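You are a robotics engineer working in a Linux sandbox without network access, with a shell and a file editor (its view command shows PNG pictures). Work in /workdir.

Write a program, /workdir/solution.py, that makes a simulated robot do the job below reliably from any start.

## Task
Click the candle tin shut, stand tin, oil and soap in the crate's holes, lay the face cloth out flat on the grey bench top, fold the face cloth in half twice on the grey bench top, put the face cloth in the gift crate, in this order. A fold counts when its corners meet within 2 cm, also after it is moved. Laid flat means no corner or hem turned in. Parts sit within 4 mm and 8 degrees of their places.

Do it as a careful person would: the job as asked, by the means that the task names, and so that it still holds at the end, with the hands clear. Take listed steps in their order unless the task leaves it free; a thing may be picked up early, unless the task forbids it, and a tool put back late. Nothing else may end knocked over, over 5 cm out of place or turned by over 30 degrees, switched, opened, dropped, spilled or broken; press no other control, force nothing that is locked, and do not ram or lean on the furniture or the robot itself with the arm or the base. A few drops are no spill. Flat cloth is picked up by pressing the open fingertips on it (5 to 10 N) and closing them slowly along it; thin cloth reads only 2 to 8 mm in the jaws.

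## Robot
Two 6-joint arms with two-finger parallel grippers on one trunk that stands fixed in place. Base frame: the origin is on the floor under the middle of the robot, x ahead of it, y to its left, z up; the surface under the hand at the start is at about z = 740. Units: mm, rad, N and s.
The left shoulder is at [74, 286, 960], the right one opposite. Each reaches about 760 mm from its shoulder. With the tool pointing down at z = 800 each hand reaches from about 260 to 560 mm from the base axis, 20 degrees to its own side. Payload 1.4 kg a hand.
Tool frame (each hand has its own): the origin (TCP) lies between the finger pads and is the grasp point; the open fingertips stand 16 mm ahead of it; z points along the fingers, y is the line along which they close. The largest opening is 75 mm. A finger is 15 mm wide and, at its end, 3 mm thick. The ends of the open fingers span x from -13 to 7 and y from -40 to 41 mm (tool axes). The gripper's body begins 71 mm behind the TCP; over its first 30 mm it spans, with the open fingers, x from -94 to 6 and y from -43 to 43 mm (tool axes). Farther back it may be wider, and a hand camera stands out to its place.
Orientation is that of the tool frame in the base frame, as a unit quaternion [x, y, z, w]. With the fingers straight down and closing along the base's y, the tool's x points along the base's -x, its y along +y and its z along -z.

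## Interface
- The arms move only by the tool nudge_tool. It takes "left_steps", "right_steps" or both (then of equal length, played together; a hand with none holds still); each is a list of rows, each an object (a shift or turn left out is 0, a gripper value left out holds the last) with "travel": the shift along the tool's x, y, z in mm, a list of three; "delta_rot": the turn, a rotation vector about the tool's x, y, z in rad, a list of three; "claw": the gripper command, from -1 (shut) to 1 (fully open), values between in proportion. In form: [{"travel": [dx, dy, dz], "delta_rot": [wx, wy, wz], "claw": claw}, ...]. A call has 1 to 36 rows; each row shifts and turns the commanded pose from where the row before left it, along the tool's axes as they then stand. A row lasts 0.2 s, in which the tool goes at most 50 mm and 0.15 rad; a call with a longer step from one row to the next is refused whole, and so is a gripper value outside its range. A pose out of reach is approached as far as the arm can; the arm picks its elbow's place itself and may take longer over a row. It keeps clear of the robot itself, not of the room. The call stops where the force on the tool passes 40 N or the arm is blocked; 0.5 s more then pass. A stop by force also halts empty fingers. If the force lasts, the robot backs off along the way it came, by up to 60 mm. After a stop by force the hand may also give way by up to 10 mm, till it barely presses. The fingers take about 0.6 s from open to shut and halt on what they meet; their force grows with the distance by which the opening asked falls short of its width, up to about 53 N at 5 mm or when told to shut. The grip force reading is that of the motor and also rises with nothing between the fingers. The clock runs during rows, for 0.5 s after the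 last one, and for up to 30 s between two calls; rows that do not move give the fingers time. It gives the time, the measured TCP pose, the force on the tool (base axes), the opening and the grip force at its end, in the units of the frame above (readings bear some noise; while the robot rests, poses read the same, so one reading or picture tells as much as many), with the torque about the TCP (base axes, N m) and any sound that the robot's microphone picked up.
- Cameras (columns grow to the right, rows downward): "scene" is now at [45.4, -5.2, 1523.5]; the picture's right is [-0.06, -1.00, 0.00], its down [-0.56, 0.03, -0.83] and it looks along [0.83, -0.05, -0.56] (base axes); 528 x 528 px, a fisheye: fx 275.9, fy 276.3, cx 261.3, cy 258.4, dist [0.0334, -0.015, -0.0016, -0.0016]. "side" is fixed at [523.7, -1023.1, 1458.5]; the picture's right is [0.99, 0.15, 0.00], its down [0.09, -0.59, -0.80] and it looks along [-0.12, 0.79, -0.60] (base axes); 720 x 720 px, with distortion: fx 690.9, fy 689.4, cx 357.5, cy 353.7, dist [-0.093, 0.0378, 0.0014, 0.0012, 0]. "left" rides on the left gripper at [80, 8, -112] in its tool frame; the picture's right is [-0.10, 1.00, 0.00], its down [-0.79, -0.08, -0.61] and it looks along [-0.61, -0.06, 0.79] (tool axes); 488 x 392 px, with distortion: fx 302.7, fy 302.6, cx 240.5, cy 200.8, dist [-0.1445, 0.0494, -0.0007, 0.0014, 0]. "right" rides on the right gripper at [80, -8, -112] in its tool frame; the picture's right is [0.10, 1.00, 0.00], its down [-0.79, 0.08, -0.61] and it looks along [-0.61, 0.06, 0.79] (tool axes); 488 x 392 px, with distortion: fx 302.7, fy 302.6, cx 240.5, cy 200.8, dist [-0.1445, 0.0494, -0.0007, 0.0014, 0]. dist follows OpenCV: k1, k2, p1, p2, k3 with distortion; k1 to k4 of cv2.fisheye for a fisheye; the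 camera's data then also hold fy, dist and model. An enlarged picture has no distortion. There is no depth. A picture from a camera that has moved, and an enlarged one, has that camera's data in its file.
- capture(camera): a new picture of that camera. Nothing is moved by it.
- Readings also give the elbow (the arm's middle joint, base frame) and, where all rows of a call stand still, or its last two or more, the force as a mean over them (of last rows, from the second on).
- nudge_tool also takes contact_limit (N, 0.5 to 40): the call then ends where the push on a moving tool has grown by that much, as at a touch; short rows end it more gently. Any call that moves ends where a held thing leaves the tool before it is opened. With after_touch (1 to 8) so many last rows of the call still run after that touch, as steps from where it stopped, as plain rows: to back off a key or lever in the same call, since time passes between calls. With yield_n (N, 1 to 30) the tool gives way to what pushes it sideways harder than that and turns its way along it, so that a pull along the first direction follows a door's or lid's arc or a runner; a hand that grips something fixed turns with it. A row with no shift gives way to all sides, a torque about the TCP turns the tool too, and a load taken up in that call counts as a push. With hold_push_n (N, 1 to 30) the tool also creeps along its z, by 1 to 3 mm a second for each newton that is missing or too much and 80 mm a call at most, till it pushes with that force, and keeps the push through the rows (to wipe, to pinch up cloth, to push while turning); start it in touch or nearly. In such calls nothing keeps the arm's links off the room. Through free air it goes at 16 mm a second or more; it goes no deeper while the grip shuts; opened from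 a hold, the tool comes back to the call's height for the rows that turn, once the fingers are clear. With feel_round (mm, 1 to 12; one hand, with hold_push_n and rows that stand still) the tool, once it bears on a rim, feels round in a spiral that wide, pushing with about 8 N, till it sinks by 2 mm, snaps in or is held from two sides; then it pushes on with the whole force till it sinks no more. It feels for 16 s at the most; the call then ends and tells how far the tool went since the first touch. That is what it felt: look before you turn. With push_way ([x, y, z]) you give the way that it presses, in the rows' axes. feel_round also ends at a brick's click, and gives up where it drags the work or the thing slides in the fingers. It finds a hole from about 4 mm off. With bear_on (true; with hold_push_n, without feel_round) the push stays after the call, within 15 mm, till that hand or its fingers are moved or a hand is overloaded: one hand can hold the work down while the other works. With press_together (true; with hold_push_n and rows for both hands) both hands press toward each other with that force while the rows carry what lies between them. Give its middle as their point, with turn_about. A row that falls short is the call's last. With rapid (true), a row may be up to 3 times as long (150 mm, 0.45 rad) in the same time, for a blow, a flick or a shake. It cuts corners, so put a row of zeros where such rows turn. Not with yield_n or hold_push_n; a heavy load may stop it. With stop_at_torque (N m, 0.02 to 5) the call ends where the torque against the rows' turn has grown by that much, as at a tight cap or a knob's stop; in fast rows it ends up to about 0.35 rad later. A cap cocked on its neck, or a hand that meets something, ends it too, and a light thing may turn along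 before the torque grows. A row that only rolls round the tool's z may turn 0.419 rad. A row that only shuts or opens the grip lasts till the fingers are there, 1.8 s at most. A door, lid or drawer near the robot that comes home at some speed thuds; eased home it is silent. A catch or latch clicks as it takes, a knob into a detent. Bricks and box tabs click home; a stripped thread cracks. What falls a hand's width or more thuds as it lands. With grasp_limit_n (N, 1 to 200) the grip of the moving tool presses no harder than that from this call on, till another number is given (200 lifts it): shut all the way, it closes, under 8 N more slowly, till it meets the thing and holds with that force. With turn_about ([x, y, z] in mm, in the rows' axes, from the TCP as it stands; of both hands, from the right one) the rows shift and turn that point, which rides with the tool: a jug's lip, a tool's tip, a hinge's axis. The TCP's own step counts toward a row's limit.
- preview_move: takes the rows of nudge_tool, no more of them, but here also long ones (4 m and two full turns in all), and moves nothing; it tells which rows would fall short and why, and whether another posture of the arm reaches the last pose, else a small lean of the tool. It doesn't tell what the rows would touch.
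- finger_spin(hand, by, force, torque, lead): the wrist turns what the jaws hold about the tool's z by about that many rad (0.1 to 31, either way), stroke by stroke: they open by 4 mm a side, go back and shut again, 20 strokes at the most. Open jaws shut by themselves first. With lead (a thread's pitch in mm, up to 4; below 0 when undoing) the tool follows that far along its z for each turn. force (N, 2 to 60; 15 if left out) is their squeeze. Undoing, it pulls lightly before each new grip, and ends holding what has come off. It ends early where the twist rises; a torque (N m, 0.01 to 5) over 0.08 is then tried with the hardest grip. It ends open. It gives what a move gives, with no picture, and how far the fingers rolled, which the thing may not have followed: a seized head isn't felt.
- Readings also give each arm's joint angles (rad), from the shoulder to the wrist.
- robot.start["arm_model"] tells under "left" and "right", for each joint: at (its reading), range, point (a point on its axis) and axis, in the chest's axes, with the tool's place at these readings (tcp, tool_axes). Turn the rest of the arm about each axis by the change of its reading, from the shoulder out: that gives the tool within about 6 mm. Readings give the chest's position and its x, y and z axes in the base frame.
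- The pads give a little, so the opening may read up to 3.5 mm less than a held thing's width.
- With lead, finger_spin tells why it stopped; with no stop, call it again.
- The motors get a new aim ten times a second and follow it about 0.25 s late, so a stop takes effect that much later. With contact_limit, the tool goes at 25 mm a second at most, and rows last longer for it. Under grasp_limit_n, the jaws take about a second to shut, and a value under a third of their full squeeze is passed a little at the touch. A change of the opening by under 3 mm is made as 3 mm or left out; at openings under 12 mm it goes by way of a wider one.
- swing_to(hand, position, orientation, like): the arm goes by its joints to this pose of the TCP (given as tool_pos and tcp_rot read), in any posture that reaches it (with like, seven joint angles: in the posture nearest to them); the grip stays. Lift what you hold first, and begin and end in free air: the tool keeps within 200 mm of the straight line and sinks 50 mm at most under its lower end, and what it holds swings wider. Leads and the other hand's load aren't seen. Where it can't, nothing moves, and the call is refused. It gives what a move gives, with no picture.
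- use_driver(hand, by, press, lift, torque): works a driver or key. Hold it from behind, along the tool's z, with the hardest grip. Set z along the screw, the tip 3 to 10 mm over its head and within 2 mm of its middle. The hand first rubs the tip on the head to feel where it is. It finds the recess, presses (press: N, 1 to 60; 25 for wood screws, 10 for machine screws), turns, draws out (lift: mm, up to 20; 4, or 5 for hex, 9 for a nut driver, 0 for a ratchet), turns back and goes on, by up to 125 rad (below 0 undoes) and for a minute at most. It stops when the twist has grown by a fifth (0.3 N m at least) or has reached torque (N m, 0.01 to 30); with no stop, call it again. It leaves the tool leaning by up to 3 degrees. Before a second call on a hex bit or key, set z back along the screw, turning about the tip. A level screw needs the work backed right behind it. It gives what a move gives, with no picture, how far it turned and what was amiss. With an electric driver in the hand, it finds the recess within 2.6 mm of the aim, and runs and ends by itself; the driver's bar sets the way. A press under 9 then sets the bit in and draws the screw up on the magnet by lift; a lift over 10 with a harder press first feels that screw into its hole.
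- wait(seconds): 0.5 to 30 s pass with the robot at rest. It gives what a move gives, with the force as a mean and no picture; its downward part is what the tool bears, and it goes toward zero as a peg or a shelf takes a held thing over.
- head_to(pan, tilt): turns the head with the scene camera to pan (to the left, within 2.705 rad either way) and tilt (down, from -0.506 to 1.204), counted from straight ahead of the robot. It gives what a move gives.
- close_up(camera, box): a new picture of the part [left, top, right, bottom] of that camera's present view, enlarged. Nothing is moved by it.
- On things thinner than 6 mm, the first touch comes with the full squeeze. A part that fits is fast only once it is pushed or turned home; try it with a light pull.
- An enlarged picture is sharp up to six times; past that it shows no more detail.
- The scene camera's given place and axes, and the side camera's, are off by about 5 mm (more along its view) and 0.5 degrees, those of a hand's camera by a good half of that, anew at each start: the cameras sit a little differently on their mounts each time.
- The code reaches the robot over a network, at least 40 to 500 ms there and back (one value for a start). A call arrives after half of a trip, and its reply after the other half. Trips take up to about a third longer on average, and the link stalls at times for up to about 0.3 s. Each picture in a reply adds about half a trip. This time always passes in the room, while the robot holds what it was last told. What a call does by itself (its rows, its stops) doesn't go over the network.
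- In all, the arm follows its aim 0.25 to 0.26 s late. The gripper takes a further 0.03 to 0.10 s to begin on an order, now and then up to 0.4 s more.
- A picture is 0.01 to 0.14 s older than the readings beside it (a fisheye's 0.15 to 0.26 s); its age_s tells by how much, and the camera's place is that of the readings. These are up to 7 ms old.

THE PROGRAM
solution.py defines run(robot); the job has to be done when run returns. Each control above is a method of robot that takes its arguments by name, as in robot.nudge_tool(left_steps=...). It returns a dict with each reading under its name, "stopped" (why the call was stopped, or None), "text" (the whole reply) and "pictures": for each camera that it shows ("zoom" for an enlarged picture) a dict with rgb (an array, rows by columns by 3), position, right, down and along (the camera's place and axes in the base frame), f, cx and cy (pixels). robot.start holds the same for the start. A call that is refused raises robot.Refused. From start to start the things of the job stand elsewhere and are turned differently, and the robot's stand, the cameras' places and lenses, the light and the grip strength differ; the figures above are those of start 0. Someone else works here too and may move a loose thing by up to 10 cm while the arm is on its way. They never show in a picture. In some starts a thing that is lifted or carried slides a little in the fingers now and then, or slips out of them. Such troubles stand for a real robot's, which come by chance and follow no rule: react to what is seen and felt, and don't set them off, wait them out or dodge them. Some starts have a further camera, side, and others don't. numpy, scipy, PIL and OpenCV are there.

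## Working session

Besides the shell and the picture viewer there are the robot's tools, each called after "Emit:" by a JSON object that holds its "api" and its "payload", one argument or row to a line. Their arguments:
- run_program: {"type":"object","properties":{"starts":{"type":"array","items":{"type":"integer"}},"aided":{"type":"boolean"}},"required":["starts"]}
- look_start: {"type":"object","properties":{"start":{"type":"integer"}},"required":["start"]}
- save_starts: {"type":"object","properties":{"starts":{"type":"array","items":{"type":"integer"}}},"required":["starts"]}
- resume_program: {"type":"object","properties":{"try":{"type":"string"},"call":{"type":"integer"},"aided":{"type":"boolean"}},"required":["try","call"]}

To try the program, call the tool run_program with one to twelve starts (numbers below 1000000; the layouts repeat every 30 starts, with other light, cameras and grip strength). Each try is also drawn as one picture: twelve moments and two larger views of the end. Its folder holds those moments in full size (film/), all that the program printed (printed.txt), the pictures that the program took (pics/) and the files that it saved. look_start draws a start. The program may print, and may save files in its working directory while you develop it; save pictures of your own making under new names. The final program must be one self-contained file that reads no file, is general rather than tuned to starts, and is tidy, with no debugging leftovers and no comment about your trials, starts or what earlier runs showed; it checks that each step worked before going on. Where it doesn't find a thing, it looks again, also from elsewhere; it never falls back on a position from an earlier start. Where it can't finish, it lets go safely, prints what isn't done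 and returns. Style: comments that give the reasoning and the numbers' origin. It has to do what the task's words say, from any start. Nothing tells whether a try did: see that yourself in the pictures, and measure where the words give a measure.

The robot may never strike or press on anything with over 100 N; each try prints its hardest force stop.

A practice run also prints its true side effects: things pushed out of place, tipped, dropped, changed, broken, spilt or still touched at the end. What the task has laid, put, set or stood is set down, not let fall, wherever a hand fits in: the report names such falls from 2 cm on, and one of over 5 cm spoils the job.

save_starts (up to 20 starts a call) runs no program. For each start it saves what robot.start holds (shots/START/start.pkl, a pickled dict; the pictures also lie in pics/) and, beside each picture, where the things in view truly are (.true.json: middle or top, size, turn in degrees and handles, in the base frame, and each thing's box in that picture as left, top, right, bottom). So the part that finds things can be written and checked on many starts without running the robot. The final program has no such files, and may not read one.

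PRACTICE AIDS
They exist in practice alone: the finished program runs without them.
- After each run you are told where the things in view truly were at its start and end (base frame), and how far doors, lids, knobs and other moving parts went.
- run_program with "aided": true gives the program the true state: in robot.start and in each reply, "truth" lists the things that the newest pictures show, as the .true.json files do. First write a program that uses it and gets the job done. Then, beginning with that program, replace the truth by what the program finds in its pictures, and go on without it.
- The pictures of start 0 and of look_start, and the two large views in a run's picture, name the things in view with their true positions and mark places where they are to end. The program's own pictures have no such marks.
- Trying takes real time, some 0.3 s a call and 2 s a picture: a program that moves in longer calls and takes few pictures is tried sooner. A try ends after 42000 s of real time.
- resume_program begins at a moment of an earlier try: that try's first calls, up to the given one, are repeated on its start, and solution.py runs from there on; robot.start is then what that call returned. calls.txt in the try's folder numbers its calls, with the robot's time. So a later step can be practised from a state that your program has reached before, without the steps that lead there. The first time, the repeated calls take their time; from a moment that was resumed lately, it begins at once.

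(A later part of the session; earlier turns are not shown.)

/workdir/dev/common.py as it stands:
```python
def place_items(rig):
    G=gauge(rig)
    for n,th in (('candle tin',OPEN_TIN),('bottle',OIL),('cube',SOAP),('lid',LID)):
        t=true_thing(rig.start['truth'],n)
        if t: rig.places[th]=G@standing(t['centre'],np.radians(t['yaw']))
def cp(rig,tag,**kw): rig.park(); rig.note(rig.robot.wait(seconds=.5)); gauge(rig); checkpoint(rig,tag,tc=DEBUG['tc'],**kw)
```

```bash
cd /workdir && cat src/60_cloth_moves.py src/65_laying.py
```

```text
# ------------------------------------------------------ carrying the cloth
# Most work on the cloth is one kind of move: pinch it, lift it, and draw it down onto a site.
# The pinches ride in a frame whose x points from them to the cloth's body.

# Its place in that frame, at the start and once the cloth hangs, the hand's possible orientations
# in it (each with a cost), and the opening to begin with: 30 mm gathers one layer, 60 mm all.
Pinch = namedtuple("Pinch", "at spread grips opening")
Hold = namedtuple("Hold", "pinch R")
HOVER = 75.0
GRIPPED = 1.2                       # empty jaws read under 1 mm, cloth 2 mm or more
QUARTER = np.pi / 2


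def closing_along(line, cost=0.0):
    return [(tool(line + QUARTER), cost), (tool(line - QUARTER), cost)]


def fingertips(T):
    return T[..., :3, 3] + FINGERTIP * T[..., :3, 2]


def reaching(arm, tips, R, free=1.0, swing=0.0, step=0.04):
    """Poses with the fingertips at `tips`, swung outward from the orientation R as the reach needs
    (else by `swing`), and their cost, which is infinite out of reach. Unless `free`, the jaws stay level."""
    hinge, jaws = at_height(heading(bearing(tips - arm_base(arm.side)) - np.pi / 2), 0), R[..., 1]
    level = jaws * (jaws * hinge).sum(-1, keepdims=True)
    swings = np.arange(-0.32, 1.3, step)
    R = rotmat(unit(level + np.asarray(free)[..., None] * (hinge - level))[..., None, :] * swings[:, None]) @ R[..., None, :, :]
    T = pose(tips[..., None, :] - FINGERTIP * R[..., 2] + 6 * abs(R[..., 2:, 0]) * UP, R)      # the tip is 12 mm wide
    lowest = apply(T, [(100, 0, -105), (-94, 45, -56), (-94, -45, -56)])[..., 2].min(-1)     # camera and body
    cost = np.where((arm.slack(T) > 0.1) & (lowest > TABLE + 18), abs(swings - np.asarray(swing)[..., None]), np.inf)
    return np.take_along_axis(T, cost.argmin(-1)[..., None, None, None], -3)[..., 0, :, :], cost.min(-1)


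def stations(frame, rows):
    """Poses from rows of x, height, yaw and the angle by which the fingers point towards +x."""
    x, height, yaw, over = np.array([tuple(row) + (0, 0)[:4 - len(row)] for row in rows], float).T
    return frame[..., None, :, :] @ pose(np.c_[x, 0 * x, height], turn(2, yaw) @ turn(1, -over))


def course(start, lift, site, lay):
    """Frames in small steps up from the start and down onto the site, and how many lead up to over the site."""
    keys = np.concatenate([stations(start, lift), stations(site, lay)])
    pieces = [between(A, B, int(rows_needed(A, B, 22)) + 1) for A, B in zip(keys, keys[1:])]
    return np.concatenate(pieces), sum(map(len, pieces[:len(lift)]))


def holding(arm, frames, at, R, free=1.0, swing=0.0, step=0.04):
    """The poses and costs of a hand that rides in the frames."""
    tips = (frames @ np.concatenate([at_height(at, 0), np.ones(np.shape(at)[:-1] + (1,))], -1)[..., None])[..., :3, 0]
    swing = swing * np.minimum((tips[..., 2] - TABLE) / 250, 1)
    return reaching(arm, tips, frames[..., :3, :3] @ R, free, swing, step)


def downward(arms):
    """Straight down in the tools' axes, as a way to push. Two hands share one."""
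    return unit(-sum(arm.T[2, :3] for arm in arms)).tolist()


def closing(arms):
    """Gripper commands that shut the fingers slowly, by 5 mm a row."""
    return [claw_for(w) for w in np.r_[np.arange(max(arm.opening for arm in arms) - 5, 8, -5), 0]]


def free_sites(rig, footprint, run, around, clearance=22, but=()):
    """Frames, many with the middle of `footprint` near the point `around`, in which that lies on the
    bench, clear of its edges, of the things and of the robot's shoulder plate, which would hide it.
    `run` are points that the hanging cloth passes."""
    rng, n = np.random.default_rng(2), 24000
    middles = around + rng.normal(0, 1, (n, 2)) * rng.uniform(40, 240, (n, 1))
    sites = standing(middles, rng.uniform(-np.pi, np.pi, n)) @ pose(at_height(-np.mean(footprint, 0), 0))
    sites = sites[np.min([norm(sites[:, :2, 3] - arm_base(side)[:2]) for side in (1, -1)], 0) < 720]
    for points, edge in ((footprint, 14), (run, -25)):
        sites = sites[(BENCH - abs(apply(inv(rig.bench) @ sites, at_height(points, 0))[..., :2])).min((1, 2)) > edge]
    for points, plate in ((footprint, 45), (run, 25)):
        spots = apply(sites, at_height(np.vstack([points, along_loop(np.array(points, float), 30)[0]]), 10))
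        sites = sites[((distance(spots + 120 * UP, OWN_BODY) > plate)
                       & (distance(spots, [rig.wall()]) > 22) & (distance(spots, rig.things(but)) > clearance)).all(-1)]
    return sites[:2500]


class Carry:
    """A planned move of the cloth: which hand holds where, and the poses that it goes through."""

    def __init__(self, rig, holds, start, lift, site, lay, swing=0.0):
        self.rig, self.holds, self.start, self.site = rig, holds, start, site
        self.frames, self.top = course(start, [(0, 8)] + lift, site, lay)
        progress = np.clip(np.arange(len(self.frames)) / self.top, 0, 1)[:, None]
        free = np.maximum.accumulate(np.clip((self.frames[:, 2, 3] - TABLE - 15) / 60, 0, 1))
        self.tracks, self.down, self.feasible = {}, {}, True
        for arm, (pinch, R) in holds.items():
            at = pinch.at + progress ** 3 * np.subtract(pinch.spread, pinch.at)
            self.tracks[arm], cost = holding(arm, self.frames, at, R, free, swing)
            # Hands that lean towards each other come in from their own sides.
            at = pinch.at - np.outer([40, 15, 0], R[:2, 2])
            self.down[arm], reach = holding(arm, stations(start, [(0, HOVER), (0, 35), (0, 0)]), at, R,
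                                            np.array([1, 0.3, 0]))
            self.feasible &= np.isfinite(cost.sum() + reach.sum())

    def clear(self):
        """Whether the arms keep clear of everything but the bench and the crate's floor."""
        rig = self.rig
        solids = [s for s in rig.things() if s[-1] > TABLE + CRATE.FLOOR + 1] + [rig.wall()]
        ways = {arm: np.concatenate([self.down[arm], self.tracks[arm][::2], self.tracks[arm][-1:]]) for arm in self.holds}
        for arm, way in ways.items():
            other = rig.other(arm)
            beside = ways.get(other, np.broadcast_to(other.rest, way.shape))
            if rig.room(arm, way, self.holds[arm].pinch.opening, beside, solids).min() < 7:
                return False
        return True

    def pinch(self):
        """Presses the open fingertips on the cloth and closes them along it, as the task says.
        A miss is tried again, a little wider and firmer."""
        rig, arms = self.rig, list(self.holds)
        for attempt in range(3):
            opening = min(self.holds[arms[0]].pinch.opening + 5 * attempt, WIDE_OPEN)
            push = dict(hold_push_n=(8 if opening < 50 else 9) + attempt)
            rig.move({arm: [self.down[arm][1], shifted(self.down[arm][2], UP * (5 + opening / 7))] for arm in arms},
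                     16, opening)
            trace(rig, "down")  #D
            settle = 5 if opening < 50 else 8
            for _ in range(4):      # cloth that slips under a fingertip may end the call early
                if not rig.still(arms, [None] * settle + closing(arms), push_way=downward(arms), **push)["stopped"]:
                    break
                settle = 0
            for arm in arms:  #D
                log("pinch", attempt, opening, arm.name, fmt(arm.T), "off", fingertips(arm.T) - fingertips(self.down[arm][2]), "w", arm.opening, arm.force)  #D
            arms = [arm for arm in arms if arm.opening < GRIPPED]
            if not arms:
                return
            rig.move({arm: shifted(arm.T, UP * 15) for arm in arms}, 10)
        raise Trouble("the cloth could not be pinched")

    def follow(self, first, last):
        """Goes along a part of the tracks; after a stop, on from the nearest pose. Cloth that one
        hand loses early is put back, so that it keeps its shape."""
        for _ in range(4):
            stopped = self.rig.move({arm: track[first:last] for arm, track in self.tracks.items()}, 30)
            first += np.argmin(sum(norm(track[first:last, :3, 3] - arm.T[:3, 3]) for arm, track in self.tracks.items()))
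            lost = [arm.opening < GRIPPED for arm in self.holds]
            if any(lost) and first < self.top:
                self.rig.move({arm: track[first::-1] for arm, track in self.tracks.items()}, 30)
            if all(lost) or any(lost) and first < self.top:
                raise Trouble("the cloth slipped out")
            if not stopped:
                return
        raise Trouble("the cloth could not be carried on")

    def let_go(self, drift=(0, 0, 0), opening=36.0):
        """Opens the fingers while they drift on, apart and up, which draws out what the pinches had gathered."""
        rig, tracks = self.rig, {}
        for arm in self.holds:
            outward = unit(arm.T[:3, 3] - rig.other(arm).T[:3, 3]) * (1, 1, 0) * (len(self.holds) - 1)
            by = np.array(drift) @ [self.site[:3, 0], outward, UP] + UP * abs(arm.T[2, 1]) * opening / 2
            keys = [arm.T]
            for tips in fingertips(arm.T) + np.array([by, by + 20 * UP, by + HOVER * UP + 20 * outward]):
                T, cost = reaching(arm, tips, keys[-1][:3, :3])
                keys.append(shifted(T, tips - fingertips(T)) if cost < 0.35 else keys[-1])
            tracks[arm] = np.concatenate([between(A, B, n) for A, B, n in zip(keys, keys[1:], (6, 3, 4))])
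        rig.play(tracks, [claw_for(w) for w in np.linspace(max(arm.opening for arm in tracks) + 5, opening, 5)])

    def press_open(self, drift):
        """Opens the fingers wide while they press lightly and drift on, which flattens a thick ridge."""
        rig, (arm,) = self.rig, self.holds
        claws = [claw_for(w) for w in np.arange(arm.opening + 5, WIDE_OPEN + 4, 4)]
        step = (drift / len(claws) * self.site[:3, 0] @ arm.T[:3, :3]).tolist()
        rows = [{}] * 4 + [{"claw": claw, "travel": step} for claw in claws] + [{}] * 2
        rig.note(rig.robot.nudge_tool(**{arm.name + "_steps": rows}, hold_push_n=3.0, push_way=downward([arm])))
        trace(rig, "opened")  #D
        rig.move({arm: [shifted(arm.T, 30 * UP), backed(arm.T, 20, 60)]}, 25, WIDE_OPEN)

    def run(self, aim=None):
        """Does all but let go. `aim` is asked over the site by how much each hand's way down has to be shifted."""
        self.rig.travel({arm: self.down[arm][0] if arm in self.holds else arm.rest for arm in self.rig.arms},
                        max(hold.pinch.opening for hold in self.holds.values()))
        try:
            self.pinch()
            trace(self.rig, "pinched")  #D
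            self.follow(0, 5)       # a poor pinch fails on the first centimetres
            if aim:
                self.follow(5, self.top)
                trace(self.rig, "hung")  #D
                ramp = np.clip((np.arange(len(self.frames)) + 1 - self.top) / 3, 0, 1)[:, None]
                self.tracks = {arm: shifted(self.tracks[arm], ramp * at_height(by, 0)) for arm, by in aim().items()}
            self.follow(self.top if aim else 5, None)
            trace(self.rig, "laid")  #D
        except Trouble:
            self.let_go()
            raise
        return self


def plan_carry(rig, start, pinches, lift, sites, costs, lay, swing=0.0):
    """The cheapest clear Carry, or None. `lift` is its way up from the frame `start`, `lay` its way
    down onto one of the sites, each of which has a cost of its own."""
    near, far = stations(start, [(0, 0), lift[-1]]), stations(sites, [lay[0], lay[-1]])
    plans = []
    for arms in permutations(rig.arms, len(pinches)):
        choices = []
        for arm, pinch in zip(arms, pinches):
            options = []
            for R, penalty in pinch.grips:
                first = holding(arm, near, pinch.at, R, np.array([0, 1]), swing)[1]
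                if np.isfinite(first.sum()):
                    last = holding(arm, far, pinch.spread, R, 1.0, swing, 0.16)[1]
                    options.append((Hold(pinch, R), penalty + first[0] + last @ (0.3, 1)))
            choices.append(options)
        for chosen in product(*choices):
            total = costs + sum(cost for _, cost in chosen)
            if len(arms) == 2:      # the left hand stays on the left, or nearly
                left = np.sign(arms[0].side * pinches[0].at[1])
                across = np.minimum(left * sites[:, 1, 1], left * start[1, 1])
                total = total + np.where(across < -0.35, np.inf, np.maximum(-across, 0))
            best = np.argsort(total)[:np.isfinite(total).sum()]
            plans += [(total[i], dict(zip(arms, [hold for hold, _ in chosen])), sites[i])
                      for i in best[[k * k for k in range(10) if k * k < len(best)]]]
    for total, holds, site in sorted(plans, key=lambda plan: plan[0])[:60]:
        carry = Carry(rig, holds, start, lift, site, lay, swing)
        if carry.feasible and carry.clear():
            carry.cost = total
            return carry


def cheapest(plans):
    return min(filter(None, plans), key=lambda carry: carry.cost, default=None)


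def stroke(rig, spot, by, level, push=2.5):
    """Slides the top layer, which lies `level` above the bench, with the tips of the shut fingers."""
    tips = at_height([spot, spot, spot + by, spot + by], TABLE + level + np.array([55, 3, 3, 55]))
    plans = []
    for arm, swerve in product(rig.arms, np.arange(-1.6, 1.7, 0.4)):
        way, cost = reaching(arm, tips, tool(bearing(tips[0] - arm_base(arm.side)) + swerve))
        if np.isfinite(cost.sum()) and rig.room(arm, way, 0.0, rig.other(arm).rest, rig.things() + [rig.wall()]).min() > 4:
            plans.append((cost[1] + 0.1 * abs(swerve) + norm(arm.T[:3, 3] - tips[0]) / 3000, arm, way))
    if not plans:
        raise Trouble("no hand can stroke the cloth there")
    _, arm, way = min(plans, key=lambda plan: plan[0])
    rig.travel({arm: way[0]}, 0.0)
    rig.move({arm: way[1]}, 16)
    end = shifted(arm.T, at_height(by, 0))
    track = np.concatenate([[arm.T] * 4, between(arm.T, end, int(norm(by) / 4) + 2), [end]])
    rig.play({arm: track}, hold_push_n=push, push_way=downward([arm]))
    log("stroke", arm.name, "by", by, "went", fingertips(arm.T) - tips[1], arm.force)  #D
    rig.move({arm: [shifted(arm.T, UP * 15), way[3]]}, 15)


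# ---------------------------------------------------- laying the cloth flat
SQUARE = [(-15, -150), (285, -150), (285, 150), (-15, 150)]        # the flat cloth, from its held hem
HEMS = at_height(along_loop(np.array(SQUARE, float), 30)[0], 10)
HANDY = np.array([400.0, 80.0])     # where both hands reach the flat cloth best
INSET = 13.0            # a pinch this far from a hem has its outer finger on the bench beside it
UNROLL = (12, 3, 4)     # the drift with which such a pinch is let go
APART = (0, 14, 0)


def folding_costs(rig, middles):
    """What it costs the two hands to fold a cloth along the x of frames at its middle."""
    return abs(yaw_of(middles) + 0.1) * 1.2 + sum(
        np.min([holding(arm, middles, (x, 132 * arm.side), R, free, 0.0, 0.08)[1] for R, _ in closing_along(0)], 0)
        for arm in rig.arms for x, free in ((-125, 0.0), (115, 1.0)))


def can_lay(rig, sites):
    """On which of the sites two hands can lay a hem down, clear of the wall, the robot and each other."""
    frames, left = stations(sites, [(325, 330), (0, 2)]), np.sign(sites[:, 1, 1])[:, None, None]
    options = []
    for arm in rig.arms:
        options.append([holding(arm, frames, left * (0, 132 * arm.side), R, 1.0, 0.6, 0.16) for R, _ in closing_along(0)])
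        for T, cost in options[-1]:
            body = arm.body(T, 38.0)
            cost[np.minimum(gap(body, [rig.wall()]), gap(body[..., 4:, :], OWN_BODY)) < 9] = np.inf
    return np.any([(np.isfinite(a + b) & (apart(rig.arms[0], A, rig.arms[1], B, 38.0) > 9)).all(-1)
                   for (A, a), (B, b) in product(*options)], 0)


def flat_sites(rig, but=()):
    """Places for the flat cloth, and their costs: those of folding it there, away from the robot."""
    sites = free_sites(rig, SQUARE, [(350, -150), (350, 150)], HANDY, but=but)
    middles = apply(sites, [(135, 0, 0)])[:, 0]
    yaws = wrap(yaw_of(sites) + 0.3, QUARTER) - 0.3
    costs = folding_costs(rig, standing(middles, yaws)) + norm(middles[:, :2] - HANDY) / 100
    costs += np.maximum(70 - distance(apply(sites, HEMS), rig.things(but)).min(-1), 0) / 30
    best = np.argsort(costs)[:np.isfinite(costs).sum()]
    best = best[np.unique(np.geomspace(1, len(best), 700).astype(int) - 1)] if len(best) else best
    best = best[can_lay(rig, sites[best])] if len(best) else best
    if not len(best):
        raise NoWay("there is no room on the bench for the cloth within both hands' reach")
    return sites[best], costs[best]


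def corner_spot(corner, hem, reach):
    """Where to pinch a corner, next to its edge `hem`, with fingertips that stand within `reach`."""
    inward = np.array([-hem[1], hem[0]]) * (1 if hem is corner.first else -1)
    if corner.angle < 1.1:          # a narrow tip is simply taken between the fingers
        return corner.xy + (reach + 8) * hem + 12 * inward
    return corner.xy + reach * (hem / np.tan(min(corner.angle, 2.0) / 2) + inward)


def hem_pairs(outline):
    """Pairs of corners with what may be a hem between them, each with its merit. One of them may
    be turned under: that still opens the cloth far enough to show a better hem."""
    pairs = []
    for a, b in permutations(outline.corners, 2):
        length, edge = norm(b.xy - a.xy), outline.edge(a.index, b.index)
        bow = abs(cross2(edge - a.xy, unit(b.xy - a.xy))).max()
        if CLOTH - 90 < length < CLOTH + 15 and bow < 38:
            merit = np.clip(sorted((a.merit, b.merit)), -1, 2.5) @ (0.6, 0.4)
            if outline.area > 0.8 * CLOTH ** 2:
                merit -= abs(a.angle - QUARTER) + abs(b.angle - QUARTER)
            pairs.append((merit - bow / 25 - max(CLOTH - 15 - length, 0) / 50, a, b))
    return pairs


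def plan_hem_lay(rig, outline, a, b, sites, costs, across=0.2):
    """Both hands take a hem by its corners, let the cloth hang and draw it out over the bench."""
    opening = 38.0 if outline.area > 0.8 * CLOTH ** 2 else 33.0
    spots = [corner_spot(a, a.first, opening / 2 + 5), corner_spot(b, b.second, opening / 2 + 5)]
    start = standing(np.mean(spots, 0), bearing(spots[1] - spots[0]) + QUARTER)
    half = norm(spots[1] - spots[0]) / 2
    # The ridge that a pinch raises takes some cloth; wrinkles in the hem give some back.
    wide = half - 8 + np.clip((CLOTH - norm(b.xy - a.xy)) / 2, 0, 6)
    grips = closing_along(0) + closing_along(QUARTER, across)       # it buckles badly on the bias
    pinches = [Pinch((0, side * half), (0, side * wide), grips, opening) for side in (1, -1)]
    # The hands travel farther than they sink, so that the cloth is drawn taut behind them.
    lay = [(325, 330), (320, 285), (265, 240), (185, 160), (110, 82), (55, 30), (22, 10), (0, 2)]
    return plan_carry(rig, start, pinches, [(5, 40), (60, 180), (90, 320)],
                      sites, costs + 0.5 * (sites[:, 0, 0] > 0), lay, 0.6)


def plan_turn_over(rig, a, b, sites, costs):
    """Takes a hem of the open cloth and lays it out upside down. The hem's flap then lies on top,
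    where it unrolls by itself, and the next hem to be taken is the other one."""
    start = edge_frame(a.xy, b.xy) @ pose([INSET, 0, 0])
    half = norm(b.xy - a.xy) / 2 - 16
    pinches = [Pinch((0, side * half), (0, side * (half + 2)), closing_along(0), 36.0) for side in (1, -1)]
    lay = [(-315, 320), (-310, 275), (-255, 230), (-178, 155), (-105, 82), (-52, 36), (-20, 20), (0, 14)]
    sites = sites @ pose([29, 0, 0], turn(2, np.pi))
    swerve = abs(wrap(yaw_of(sites) - yaw_of(start)))
    return plan_carry(rig, start, pinches, [(5, 40), (50, 180), (60, 315)], sites, costs + 0.5 * swerve, lay, 0.3)


def plan_corner_lay(rig, corner, home, askew, clearance=22):
    """One hand lets the cloth hang from a corner. Drawn out sideways from there it lies doubled
    along its diagonal, as a triangle with two hems free."""
    inward = unit(corner.first + corner.second)
    start = standing(corner.xy + 29 * inward, bearing(inward))
    grips = closing_along(QUARTER, askew) + closing_along(QUARTER / 2, 0.5) + closing_along(-QUARTER / 2, 0.5)
    plans = []
    for side in (1, -1):        # the side of the track on which the triangle's apex comes to lie
        sites = free_sites(rig, [(-20, 0), (255, 125 * side), (385, -135 * side)], [(440, -70), (440, 70)], home, clearance)
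        costs = norm(apply(sites, [(200, 0, 0)])[:, 0, :2] - home) / 100 + 1 - side * sites[:, :2, 1] @ unit(home)
        best, yaw = np.argsort(costs)[:200], -side * QUARTER
        lay = [(420, 410, yaw), (420, 350, yaw), (330, 220, yaw), (220, 110, 0.9 * yaw), (100, 35, 0.7 * yaw), (0, 8, 0.5 * yaw)]
        plans.append(plan_carry(rig, start, [Pinch((0, 0), (0, 0), grips, 36.0)],
                                [(5, 40), (60, 200), (100, 400)], sites[best], costs[best], lay))
    return cheapest(plans)


def smooth_corners(rig, outline):
    """Strokes the ends of the shortest hem apart, where pinches have left it wrinkled."""
    k = np.argmin(outline.sides)
    points = np.roll(outline.rim[outline.quad], -k, 0)
    for corner, other, beyond in (points[[0, 1, 3]], points[[1, 0, 2]]):
        out = unit(corner - other)
        stroke(rig, corner - 14 * out + 12 * unit(beyond - corner), out * ((CLOTH - outline.sides[k]) / 2 + 4), LAYER)


def lay_flat(rig):
    """Lays the cloth out again and again until it is seen to lie flat: by a hem if one shows, else
    by a corner."""
    sites, costs = flat_sites(rig)
    home, last, stuck, area = apply(sites[0], (135, 0, 0))[:2], np.zeros(2), 0, 0.0
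    smoothed = missed = False
    for _ in range(16):
        outline = look_at_cloth(rig)
        if outline.lies_flat():
            return outline
        budget()  #D
        smoothed = not smoothed and outline.lies_flat(40)
        stuck = stuck + 1 if abs(outline.area - area) < 0.08 * CLOTH ** 2 else 0
        area, carry = outline.area, None
        with rig.attempt():
            if smoothed:
                smooth_corners(rig, outline)
                continue
            opened, drift = area > 0.8 * CLOTH ** 2, APART
            pairs = [(merit + rig.chance.normal(0, 0.1 + 0.2 * min(stuck, 2)) - 2 * (norm((a.xy + b.xy) / 2 - last) < 90), a, b)
                     for merit, a, b in hem_pairs(outline)]
            for merit, a, b in sorted(pairs, key=lambda pair: -pair[0])[:4]:
                if carry is None and opened and merit > -1.3:
                    carry = plan_turn_over(rig, a, b, sites, costs)
                    drift = UNROLL if carry else drift
                    log("turn over", a.xy, b.xy, merit, bool(carry))  #D
                if carry is None and merit > -1.3 and (stuck < 2 or opened):
                    carry = plan_hem_lay(rig, outline, a, b, sites, costs)
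                    log("hem", a.xy, b.xy, merit, bool(carry))  #D
            # Hung from any point, the cloth's lowest point is a real corner: so the far end comes next.
            for corner in sorted(outline.corners, key=lambda c: rig.chance.normal(0, 0.2) - c.merit + 2 * (norm(c.xy - last) < 60))[:5]:
                if carry is None:
                    carry, stuck = plan_corner_lay(rig, corner, home, 1.0 * missed), 0
                    log("corner", corner.xy, corner.merit, bool(carry))  #D
            if carry is None:
                break
            log_carry(carry)  #D
            carry.run().let_go(drift)
            last = carry.site[:2, 3]
        missed = bool(rig.trouble) and not missed
    raise Trouble("the cloth would not lie flat")
```

```bash
cd /workdir && python3 dev/build.py dev/common.py dev/a1.py && cat dev/build.py && cat > dev/names.py <<'E'
import sys,dis,builtins,types,importlib.util
p=sys.argv[1] if len(sys.argv)>1 else 'solution.py'
src=open(p).read(); code=compile(src,p,'exec'); ns={'__name__':'x'}; exec(code,ns)
used=set(); attrs=set(); stored=set()
def walk(c):
    for i in dis.get_instructions(c):
        if i.opname in('LOAD_GLOBAL','LOAD_NAME'):
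            used.add(i.argval)
            if i.argval not in ns and not hasattr(builtins,i.argval) and i.opname=='LOAD_GLOBAL': print('undefined',i.argval,c.co_name)
        if i.opname in('LOAD_ATTR','LOAD_METHOD'): attrs.add(i.argval)
    for k in c.co_consts:
        if isinstance(k,types.CodeType): walk(k)
walk(code)
print('unused globals',[k for k in ns if k not in used and not k.startswith('__')])
for k,v in ns.items():
    if isinstance(v,type) and v.__module__=='x':
        u=[a for a in vars(v) if not a.startswith('_') and a not in attrs]
        if u: print('unused in',k,u)
print('long lines',sum(len(l)>120 for l in src.split('\n')),'lines',src.count('\n'))
E
python3 dev/names.py; cat src/50_placing.py | head -330
```

```text
/workdir/solution.py 2855 lines
import sys,glob,re
final='--final' in sys.argv
src=''.join(open(f).read() for f in sorted(glob.glob('/workdir/src/*.py')))
if final:
    src=''.join(l for l in src.splitlines(True) if not l.rstrip().endswith('#D'))
else:
    src+='\n'+open('/workdir/dev/debug.py').read()
    for f in sys.argv[1:]:
        if f.endswith('.pkl'): src+='\nSTATE=pickle.loads(%r)\n'%open(f,'rb').read()
        elif not f.startswith('--'): src+='\n'+open(f).read()
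if not final and '\ndef run(' in src:
    src+='''
_run = run
def run(robot):
    try: _run(Counted(robot))
    except Timeout: log("TIMEOUT")
    except Exception:
        log(traceback.format_exc()); print('CRASH', ' | '.join(l.strip() for l in traceback.format_exc().splitlines()[-7:] if '~~' not in l and '^^' not in l))
'''
out='/workdir/dev/sol.py' if '--lib' in sys.argv else '/workdir/solution.py'
open(out,'w').write(src.rstrip()+'\n'); compile(src,out,'exec'); print(out,len(src.splitlines()),'lines')
unused globals ['side_shot', 'place_items', '_sight']
long lines 60 lines 2855


# -------------------------------------------------- moving the small things
# How high on each thing the fingertips reach. On the tin and the bottle they stay above the
# crate's rim when these stand in their holes, and on the soap above the block.
GRIP_HEIGHT = {LID: 2.5, OPEN_TIN: 20.0, TIN: 38.0, OIL: 36.0, SOAP: 20.5}
TILTS = np.array([0, 0.15, 0.3, 0.42, 0.54, 0.65, 0.75, 0.84, 0.92, 1.0])
SQUEEZE = 45.0                      # holds against a push of about 22 N
IN_HAND = np.array([3, 3, 3, 0.02, 0.03, 0.03])     # how a thing may shift in the fingers

# The arm, its TCP's pose in the thing's frame as it takes it and as it sets it down, and the target.
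Transfer = namedtuple("Transfer", "arm take give target cost")


def grips_on(thing, askew=False):
    """TCP poses in a thing's frame, by tilt and azimuth, with the lowest part of the fingertips on
    its axis. A cube that is taken askew turns its faces to the jaws as they shut."""
    azimuths = np.arange(4) * np.pi / 2 if thing.square and not askew else np.arange(24) * np.pi / 12
    R = tool(azimuths, TILTS[:, None])
    edge = np.minimum(TILTS / 0.7, 0.7)[:, None, None]
    return pose(UP * (GRIP_HEIGHT[thing] + 6 * (1 - edge) * abs(R[..., 2:, 0])) - FINGERTIP * R[..., 2] - 6 * edge * R[..., 0], R)


def backed(T, by, up=0.0):
    """A hand's pose drawn back along its fingers, and raised."""
    return shifted(T, up * UP - by * T[..., :3, 2])


def hovering(T, thing):
    """The pose from which a hand looks at a thing before it takes it at T."""
    return backed(T, thing.height - GRIP_HEIGHT[thing] + 32, 12)


def grip_costs(rig, arm, T, opening, but):
    """What it costs to have a hand at the poses T, and a little above and behind; infinite where
    the arm doesn't reach or touches something."""
    slack = np.minimum(arm.slack(T), np.minimum(arm.slack(backed(T, 0, 35)), arm.slack(backed(T, 55, 25))))
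    cost, within = np.full(slack.shape, np.inf), slack > 0.04
    if within.any():
        hand, T = hand_spheres(arm.side, opening), T[within]
        solids = rig.things(but) + rig.cloth + [rig.wall()]
        room = np.min([rig.room(arm, T, opening, rig.other(arm).rest, solids),
                       gap(moved_spheres(backed(T, 30, 8), hand), solids),
                       gap(moved_spheres(backed(T, 50, 12), hand), OWN_BODY) - 15,
                       gap(moved_spheres(T, hand[hand[:, 2] < -20]), rig.furniture()) - 2], 0)
        cost[within] = np.where(room > 1.5, np.maximum(10 - room, 0) / 20 + 1.5 * np.maximum(0.3 - slack[within], 0), np.inf)
    return cost


def plan_transfer(rig, thing, targets, costs=(0.0,), start=None, askew=False, most_tilt=1.0):
    """The cheapest Transfer of a thing, from its place or from `start`, to one of the targets, or
    None. An upright hand is the stiffest, so tilt costs."""
    takes, gives, plans = grips_on(thing, askew), grips_on(thing), []
    start, width = rig.places[thing] if start is None else start, 2 * thing.radius
    for arm in rig.arms:
        taking = grip_costs(rig, arm, start @ takes, min(width * (1 + 0.35 * askew) + 14, WIDE_OPEN), [thing])
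        taking += np.where(abs((start @ takes)[..., 2, 1]) < 0.1, 0, np.inf)        # the jaws stay level
        if askew:
            taking += np.array([0, 0.1, 0.4, np.inf, 0.4, 0.1] * 4)
        for target, extra in zip(targets, costs) if np.isfinite(taking.min()) else ():
            giving = grip_costs(rig, arm, target @ gives, width + 7, [thing] + [OPEN_TIN] * (thing is LID))
            total = np.where(TILTS <= most_tilt, TILTS, np.inf) + taking.min(1) + giving.min(1) + extra
            k = np.argmin(total)
            plans.append(Transfer(arm, takes[k, np.argmin(taking[k])], gives[k, np.argmin(giving[k])], target, total[k]))
    return min([plan for plan in plans if np.isfinite(plan.cost)], key=lambda plan: plan.cost, default=None)


def plan_move(rig, thing, towards, avoid=()):
    """A Transfer of a thing to a free spot of the bench, in the head's sight and near a point."""
    grid = np.stack(np.meshgrid(*[np.arange(50 - half, half - 45, 25) for half in BENCH]), -1).reshape(-1, 2)
    spots = apply(rig.bench, at_height(grid, 10))
    room = distance(spots, rig.things(but=[thing]) + rig.cloth + list(avoid)) - thing.radius
    costs = norm(spots[:, :2] - towards[:2]) / 300 + np.maximum(60 - room, 0) / 50
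    costs += np.maximum(np.min([norm((spots - arm_base(side))[:, :2]) for side in (1, -1)], 0) - 450, 0) / 150
    best = [k for k in np.argsort(costs) if room[k] > 22 and distance(spots[k] + 120 * UP, OWN_BODY) > 90][:60:6]
    targets = [standing(spots[k], bearing(spots[k] - arm_base(np.sign(spots[k, 1]) or 1))) for k in best]
    return plan_transfer(rig, thing, targets, costs[best]) or thing.square and plan_transfer(
        rig, thing, targets, costs[best], askew=True) or None


def settle(rig, arm, T, **options):
    """Goes to a pose, and then takes out what the soft joints have left."""
    return rig.move({arm: T}, 20, **options) or norm((T - arm.T)[:3, 3]) > 0.4 and rig.move({arm: T})


def take(rig, thing, plan):
    """Looks at a thing from just above, grips it and lifts it."""
    arm, width, known = plan.arm, 2 * thing.radius, rig.places[thing]
    opening = min(width * (1.35 if thing.square else 1) + 16, WIDE_OPEN)
    rig.travel({arm: hovering(known @ plan.take, thing), rig.other(arm): rig.other(arm).rest}, WIDE_OPEN)
    fit = locate(rig, rig.hand_close_view(arm, apply(known, thing.middle), 75), thing, [known], 20, 4)
    if fit is None or norm((fit.T - known)[:3, 3]) > 16:
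        del rig.places[thing]
        raise Trouble(f"the {thing.name} is not where it was")
    rig.places[thing] = T = fit.T if thing.square or lean_of(known) > 0.6 else pose(fit.T[:3, 3], known[:3, :3])
    rig.move({arm: backed(T @ plan.take, thing.height - GRIP_HEIGHT[thing] + 8, 3)}, 20, opening)
    if settle(rig, arm, T @ plan.take, contact_limit=8):
        rig.move({arm: hovering(T @ plan.take, thing)}, 20)
        raise Trouble(f"the fingers met something on their way to the {thing.name}")
    rig.still([arm], [-1, None], grasp_limit_n=SQUEEZE)
    log("gripped", thing.name, arm.opening, "off", (inv(arm.T) @ T @ plan.take)[:3, 3], arm.force)  #D
    if abs(arm.opening + 1.5 - width) > 4:
        release(rig, arm, thing)
        raise Trouble(f"the {thing.name} is not squarely in the fingers")
    # The jaws centre it, and its own turn no longer matters: it counts as held the way it is to be set down.
    arm.held, arm.grip = thing, inv(arm.T) @ rig.places.pop(thing) @ plan.take @ inv(plan.give)
    arm.grip[1, 3] = 0.0
    arm.grip[:3, :3] = plan.give[:3, :3].T
    rig.move({arm: [backed(arm.T, 0, 10), backed(arm.T, 15, 35)]}, 15)
    check_hold(rig, arm)


def release(rig, arm, thing):
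    """Opens the fingers just clear of a thing and draws them back."""
    arm.held = None
    rig.still([arm], [claw_for(max(arm.opening + 1.5, 2 * thing.radius) + 7), None], grasp_limit_n=200)
    T = arm.T
    if rig.move({arm: [backed(T, 12, 8), hovering(T, thing)]}, 15):
        rig.move({arm: backed(T, 12, thing.height + 15)}, 15)


def check_hold(rig, arm):
    """Measures how the thing sits in the fingers, where it may have slid or swung."""
    thing, T = arm.held, arm.T @ arm.grip
    if arm.opening < 2 * thing.radius - 6:
        raise Trouble(f"the {thing.name} slipped out of the fingers")
    view = rig.hand_close_view(arm, apply(T, thing.middle), 62)
    if thing is LID and OPEN_TIN in rig.places:     # copper before copper shows no outline
        view.screens += [apply(rig.places[OPEN_TIN], 1.15 * hull) for hull in OPEN_TIN.hulls]
    evidence, spread = evidence_for(rig, view, thing), IN_HAND * (1, 1, 1, 1, 1, thing.square)
    fit = max([fit_edges(view, thing, T, spread, (), None, 2.5), fit_edges(view, thing, T, spread, (), evidence, 13),
               fit_edges(view, thing, T, spread * (3, 1, 3, 1, 5, 1), (), evidence, 20)],
              key=lambda fit: fit.share - 0.015 * norm((fit.T - T)[:3, 3]) - lean_of(inv(T) @ fit.T))
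    log("hold", thing.name, fit.share, "shift", (fit.T - T)[:3, 3], "lean", np.degrees(lean_of(fit.T)), np.sqrt(np.diag(fit.covariance))[:3])  #D
    if fit.share > 0.35:
        arm.grip = inv(arm.T) @ fit.T


def sight_seat(rig, arm, base):
    """Measures the crate or the open tin, with the held thing just above it. Gives the small move
    from where it is known to be to where this hand sees it."""
    known, others = rig.places[base], rig.things(but=[base])
    spot = seat_of(rig, arm.held)[:3, 3] if base is CRATE else apply(known, base.middle)
    view = rig.hand_close_view(arm, spot, 130 if base is CRATE else 60)
    view.screens += arm.held.bodies(arm.T @ arm.grip)
    if base is CRATE:
        fit = fit_edges(view, base, snap_edges(view, base, known, others, 10), PLACED, others, None, 4)
    else:
        fit = locate(rig, view, base, [known], 14, 3)
    if fit is None or fit.share < 0.45:
        raise Trouble(f"the {base.name} is not where it was")
    seen = fit.T if base is CRATE else pose(fit.T[:3, 3], known[:3, :3])
    log("seat", base.name, fit.share, "shift", apply(seen @ inv(known), spot) - spot, np.degrees([yaw_of(fit.T) - yaw_of(known), lean_of(fit.T)]))  #D
    return seen @ inv(known)


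def leading(T, push):
    """The aim at which a hand stays at T while it pushes straight down with so many newtons. Its
    wrist is soft, so a tilted hand would else shove the work away along its fingers."""
    lead = 2.3 * push * T[..., 2:3, 2] * T[..., :3, 2] * (1, 1, 0)
    return pose(T[..., :3, 3] + lead, rotmat(np.cross(lead, UP) / 240) @ T[..., :3, :3])


def push_down(rig, arm, push, rows, before=0.0):
    """Lowers a hand till it pushes with a force, or changes its push from what it was before."""
    T = arm.T
    track = between(T, leading(T, push - before), 4)[np.minimum(np.arange(rows), 3)]
    rig.play({arm: track}, hold_push_n=push, push_way=downward([arm]))
    log("pushed", push, (arm.T - T)[:3, 3], arm.force, rig.heard)  #D


def set_down(rig, arm, target):
    """Stands the held thing on the bench and lets go."""
    thing = arm.held
    rig.travel({arm: backed(target @ inv(arm.grip), 10, 30)})
    check_hold(rig, arm)
    rig.move({arm: backed(target @ inv(arm.grip), 0, 9)}, 10, contact_limit=12)
    push_down(rig, arm, 2.0, 7)
    rig.places[thing] = standing((arm.T @ arm.grip)[:2, 3], yaw_of(arm.T @ arm.grip))
    release(rig, arm, thing)


def give_up_hold(rig, arm, back):
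    """After trouble: puts what the hand still holds back at the place that it came from."""
    if arm.held and arm.opening > 2 * arm.held.radius - 6:
        rig.move({arm: backed(arm.T, 10, 25)}, 12)
        set_down(rig, arm, back)
    elif arm.held:
        arm.held = None
        rig.still([arm], [1, None], grasp_limit_n=200)


def carry_to(rig, thing, plan, deliver):
    """Takes a thing and has `deliver` set it down; it is put back if that fails."""
    back = standing(rig.places[thing][:2, 3], yaw_of(rig.places[thing] @ plan.take @ inv(plan.give)))
    log("transfer", thing.name, plan.arm.name, fmt(rig.places[thing] @ plan.take), "->", fmt(plan.target @ plan.give), plan.cost)  #D
    try:
        take(rig, thing, plan)
        deliver(rig, plan.arm, plan.target)
    finally:
        give_up_hold(rig, plan.arm, back)


def move_thing(rig, thing, towards, avoid=()):
    plan = plan_move(rig, thing, towards, avoid)
    if plan is None:
        raise NoWay(f"no hand can move the {thing.name}")
    carry_to(rig, thing, plan, set_down)


def entries(rig, arm, target, mouth):
    """Ways into a seat whose mouth lies so far above the target, the easiest first. Its play is
    under 1 mm, less than the arm's error. So the thing is tipped, and its low edge is let down 4 mm
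    clear of the rim, swept against it, righted, and eased off it again. The soft wrist takes up
    what the sweep goes too far. The arm errs most along its reach, so that is the way to sweep."""
    thing, ways = arm.held, []
    slant, outward = np.sqrt(2) if thing.square else 1.0, bearing(target[:3, 3] - arm_base(arm.side))
    reach, tip = slant * thing.radius, 0.21 if thing is OIL else 0.16
    corners = yaw_of(target) + np.pi / 4 + np.arange(4) * np.pi / 2
    for angle in corners if thing.square else outward + np.arange(8) * np.pi / 4:
        low = at_height(heading(angle), 0)
        sweep = -low if thing is LID else low       # a lid goes round its neck
        keys = [(-4 * slant, 4, tip), (8, 4, tip), (6, 4, 0), (-5, 4, 0), (0, 4, 0), (-4, -6, tip), (0, -8, tip)]
        way = np.array([pose(target[:3, 3] + reach * low + out * sweep + (mouth + up) * UP, rotmat(lean * np.cross(UP, low)))
                        @ pose(-reach * low, target[:3, :3]) @ inv(arm.grip) for out, up, lean in keys])
        hand = moved_spheres(way, hand_spheres(arm.side, arm.opening))
        room = min(gap(hand, rig.things(but=[OPEN_TIN]) + rig.furniture()).min(), gap(hand, OWN_BODY).min() - 12, 6)
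        ease = min(room / 6, arm.slack(way).min() / 0.12)
        if ease > 0:
            ways.append((ease + 0.3 * np.cos(2 * (angle - outward)) + 0.05 * sweep[:2] @ heading(outward), way[:5]))
    ways.sort(key=lambda pair: -pair[0])
    return [way for _, way in ways[:4]] or [backed(target @ inv(arm.grip), 0, mouth + 4)[None].repeat(5, 0)]


def put_in(rig, arm, base, target, mouth):
    """Sets the held thing into its seat on the crate or the open tin. Both are measured in the same
    hand's pictures, so that the arm's errors drop out. The joints have some play, so a correction
    is checked by another look. Gives the target as seen."""
    for attempt in range(4):
        over = backed(target @ inv(arm.grip), 45, mouth + 10)
        rig.travel({arm: over}) if attempt == 0 and not DEBUG.get("again") else rig.move({arm: [backed(arm.T, 0, 24), over]}, 15)
        check_hold(rig, arm)
        seen = sight_seat(rig, arm, base) @ target
        ways = entries(rig, arm, seen, mouth)
        way = ways[attempt % len(ways)]
        way = ways[DEBUG["way"] % len(ways)] if "way" in DEBUG else way  #D
        rig.move({arm: [backed(way[0], 4, 14), way[0]]}, 12)
        for _ in range(3 * (base is CRATE)):
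            better = sight_seat(rig, arm, base) @ target
            way, seen = better @ inv(seen) @ way, better
            aside = at_height(heading(bearing(way[0, :3, 3] - arm_base(arm.side)) + np.pi / 2), 0)
            miss = (way[0] - arm.T)[:3, 3] @ aside
            log("  aim", (way[0] - arm.T)[:3, 3], miss)  #D
            if abs(miss) < 1.3:
                break
            rig.move({arm: shifted(arm.T, miss * aside)})
        way = shifted(way, DEBUG.get("miss", np.zeros(3)))  #D
        way = leading(shifted(way, UP * (arm.T - way[0])[2, 3]), 3.0)
        keys = [arm.T, *way[[0, 0, 1, 2, 3, 4, 4]]]
        track = np.concatenate([between(A, B, n) for A, B, n in zip(keys, keys[1:], (1, 4, 7, 5, 8, 3, 3))])
        rig.play({arm: track}, hold_push_n=3.0, push_way=downward([arm]))
        log("entered", arm.held.name, len(ways), np.degrees(tool_angles(way[0, :3, :3]) - tool_angles(way[-1, :3, :3])), (arm.T @ arm.grip - seen)[:3, 3], np.degrees(lean_of(arm.T @ arm.grip)), arm.force)  #D
        if (arm.T @ arm.grip - seen)[2, 3] < 7:
            return seen
        if DEBUG.get("once"): return None  #D
    raise Trouble(f"the {arm.held.name} did not go into its place")


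def insert(rig, arm, target):
    """Stands the held thing in its hole, and looks that it is there."""
    thing = arm.held
    seen = put_in(rig, arm, CRATE, target, CRATE.BLOCK_TOP - CRATE.FLOOR)
    release(rig, arm, thing)
    view, others = rig.hand_close_view(arm, apply(seen, thing.middle), 62), rig.things(but=[CRATE])
    others += CRATE.solids(seen @ inv(target) @ rig.places[CRATE])
    fit = max([fit_edges(view, thing, seen, PLACED / 2, others, evidence, window)
               for evidence, window in ((None, 4), (evidence_for(rig, view, thing), 13))], key=lambda fit: fit.share)
    log("seated", thing.name, fit.share, (fit.T - seen)[:3, 3], np.degrees(lean_of(fit.T)))  #D
    if fit.share < 0.3 or norm((fit.T - seen)[:3, 3]) > 11:
        raise Trouble(f"the {thing.name} is not seen standing in its hole")
    rig.places[thing] = target


def push_home(rig, arm, before, pushes):
    """Pushes with one force after the other till a click is heard, and takes the push off again."""
    for push in pushes:
        if "snap" not in rig.heard:
            push_down(rig, arm, push, 10, before)
            before = push
    push_down(rig, arm, 1.0, 7, before)
    return "snap" in rig.heard


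def put_lid_on(rig, arm, target):
    """Sets the held lid on the tin, and pushes it home as hard as the fingers hold it."""
    rig.heard = ""
    put_in(rig, arm, OPEN_TIN, target, OPEN_TIN.height - LID_SEAT)
    rig.lid_on, rig.tin_shut = True, push_home(rig, arm, 3.0, (11, 19))
    rig.places[TIN] = rig.places.pop(OPEN_TIN)
    release(rig, arm, LID)


def press_lid(rig):
    """Presses the middle of the lid with the shut fingers, harder and harder, till it clicks."""
    known, presses = rig.places[TIN], shifted(grips_on(LID), UP * (TIN.height - GRIP_HEIGHT[LID]))
    costs = np.array([grip_costs(rig, arm, known @ presses, WIDE_OPEN, [TIN]) + TILTS[:, None] for arm in rig.arms])
    if not np.isfinite(costs.min()):
        raise NoWay("no hand can press on the lid")
    k, tilt, azimuth = np.unravel_index(np.argmin(costs), costs.shape)
    arm, press = rig.arms[k], presses[tilt, azimuth]
    rig.travel({arm: backed(known @ press, 25, 12), rig.other(arm): rig.other(arm).rest}, WIDE_OPEN)
    fit = locate(rig, rig.hand_close_view(arm, apply(known, TIN.middle), 75), TIN, [known], 20, 4)
    if fit is None:
        del rig.places[TIN]
        raise Trouble("the tin is not where it was")
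    T, rig.heard = pose(fit.T[:3, 3], known[:3, :3]) @ press, ""
    rig.move({arm: backed(T, 0, 12)}, 20, 0.0, rest=2)
    push_down(rig, arm, 4.0, 8)
    rig.tin_shut = push_home(rig, arm, 4.0, (19, 25, 30))
    rig.move({arm: [backed(T, 0, 14), backed(T, 25, 16)]}, 15)
    if not rig.tin_shut:
        raise Trouble("the lid did not click")
```

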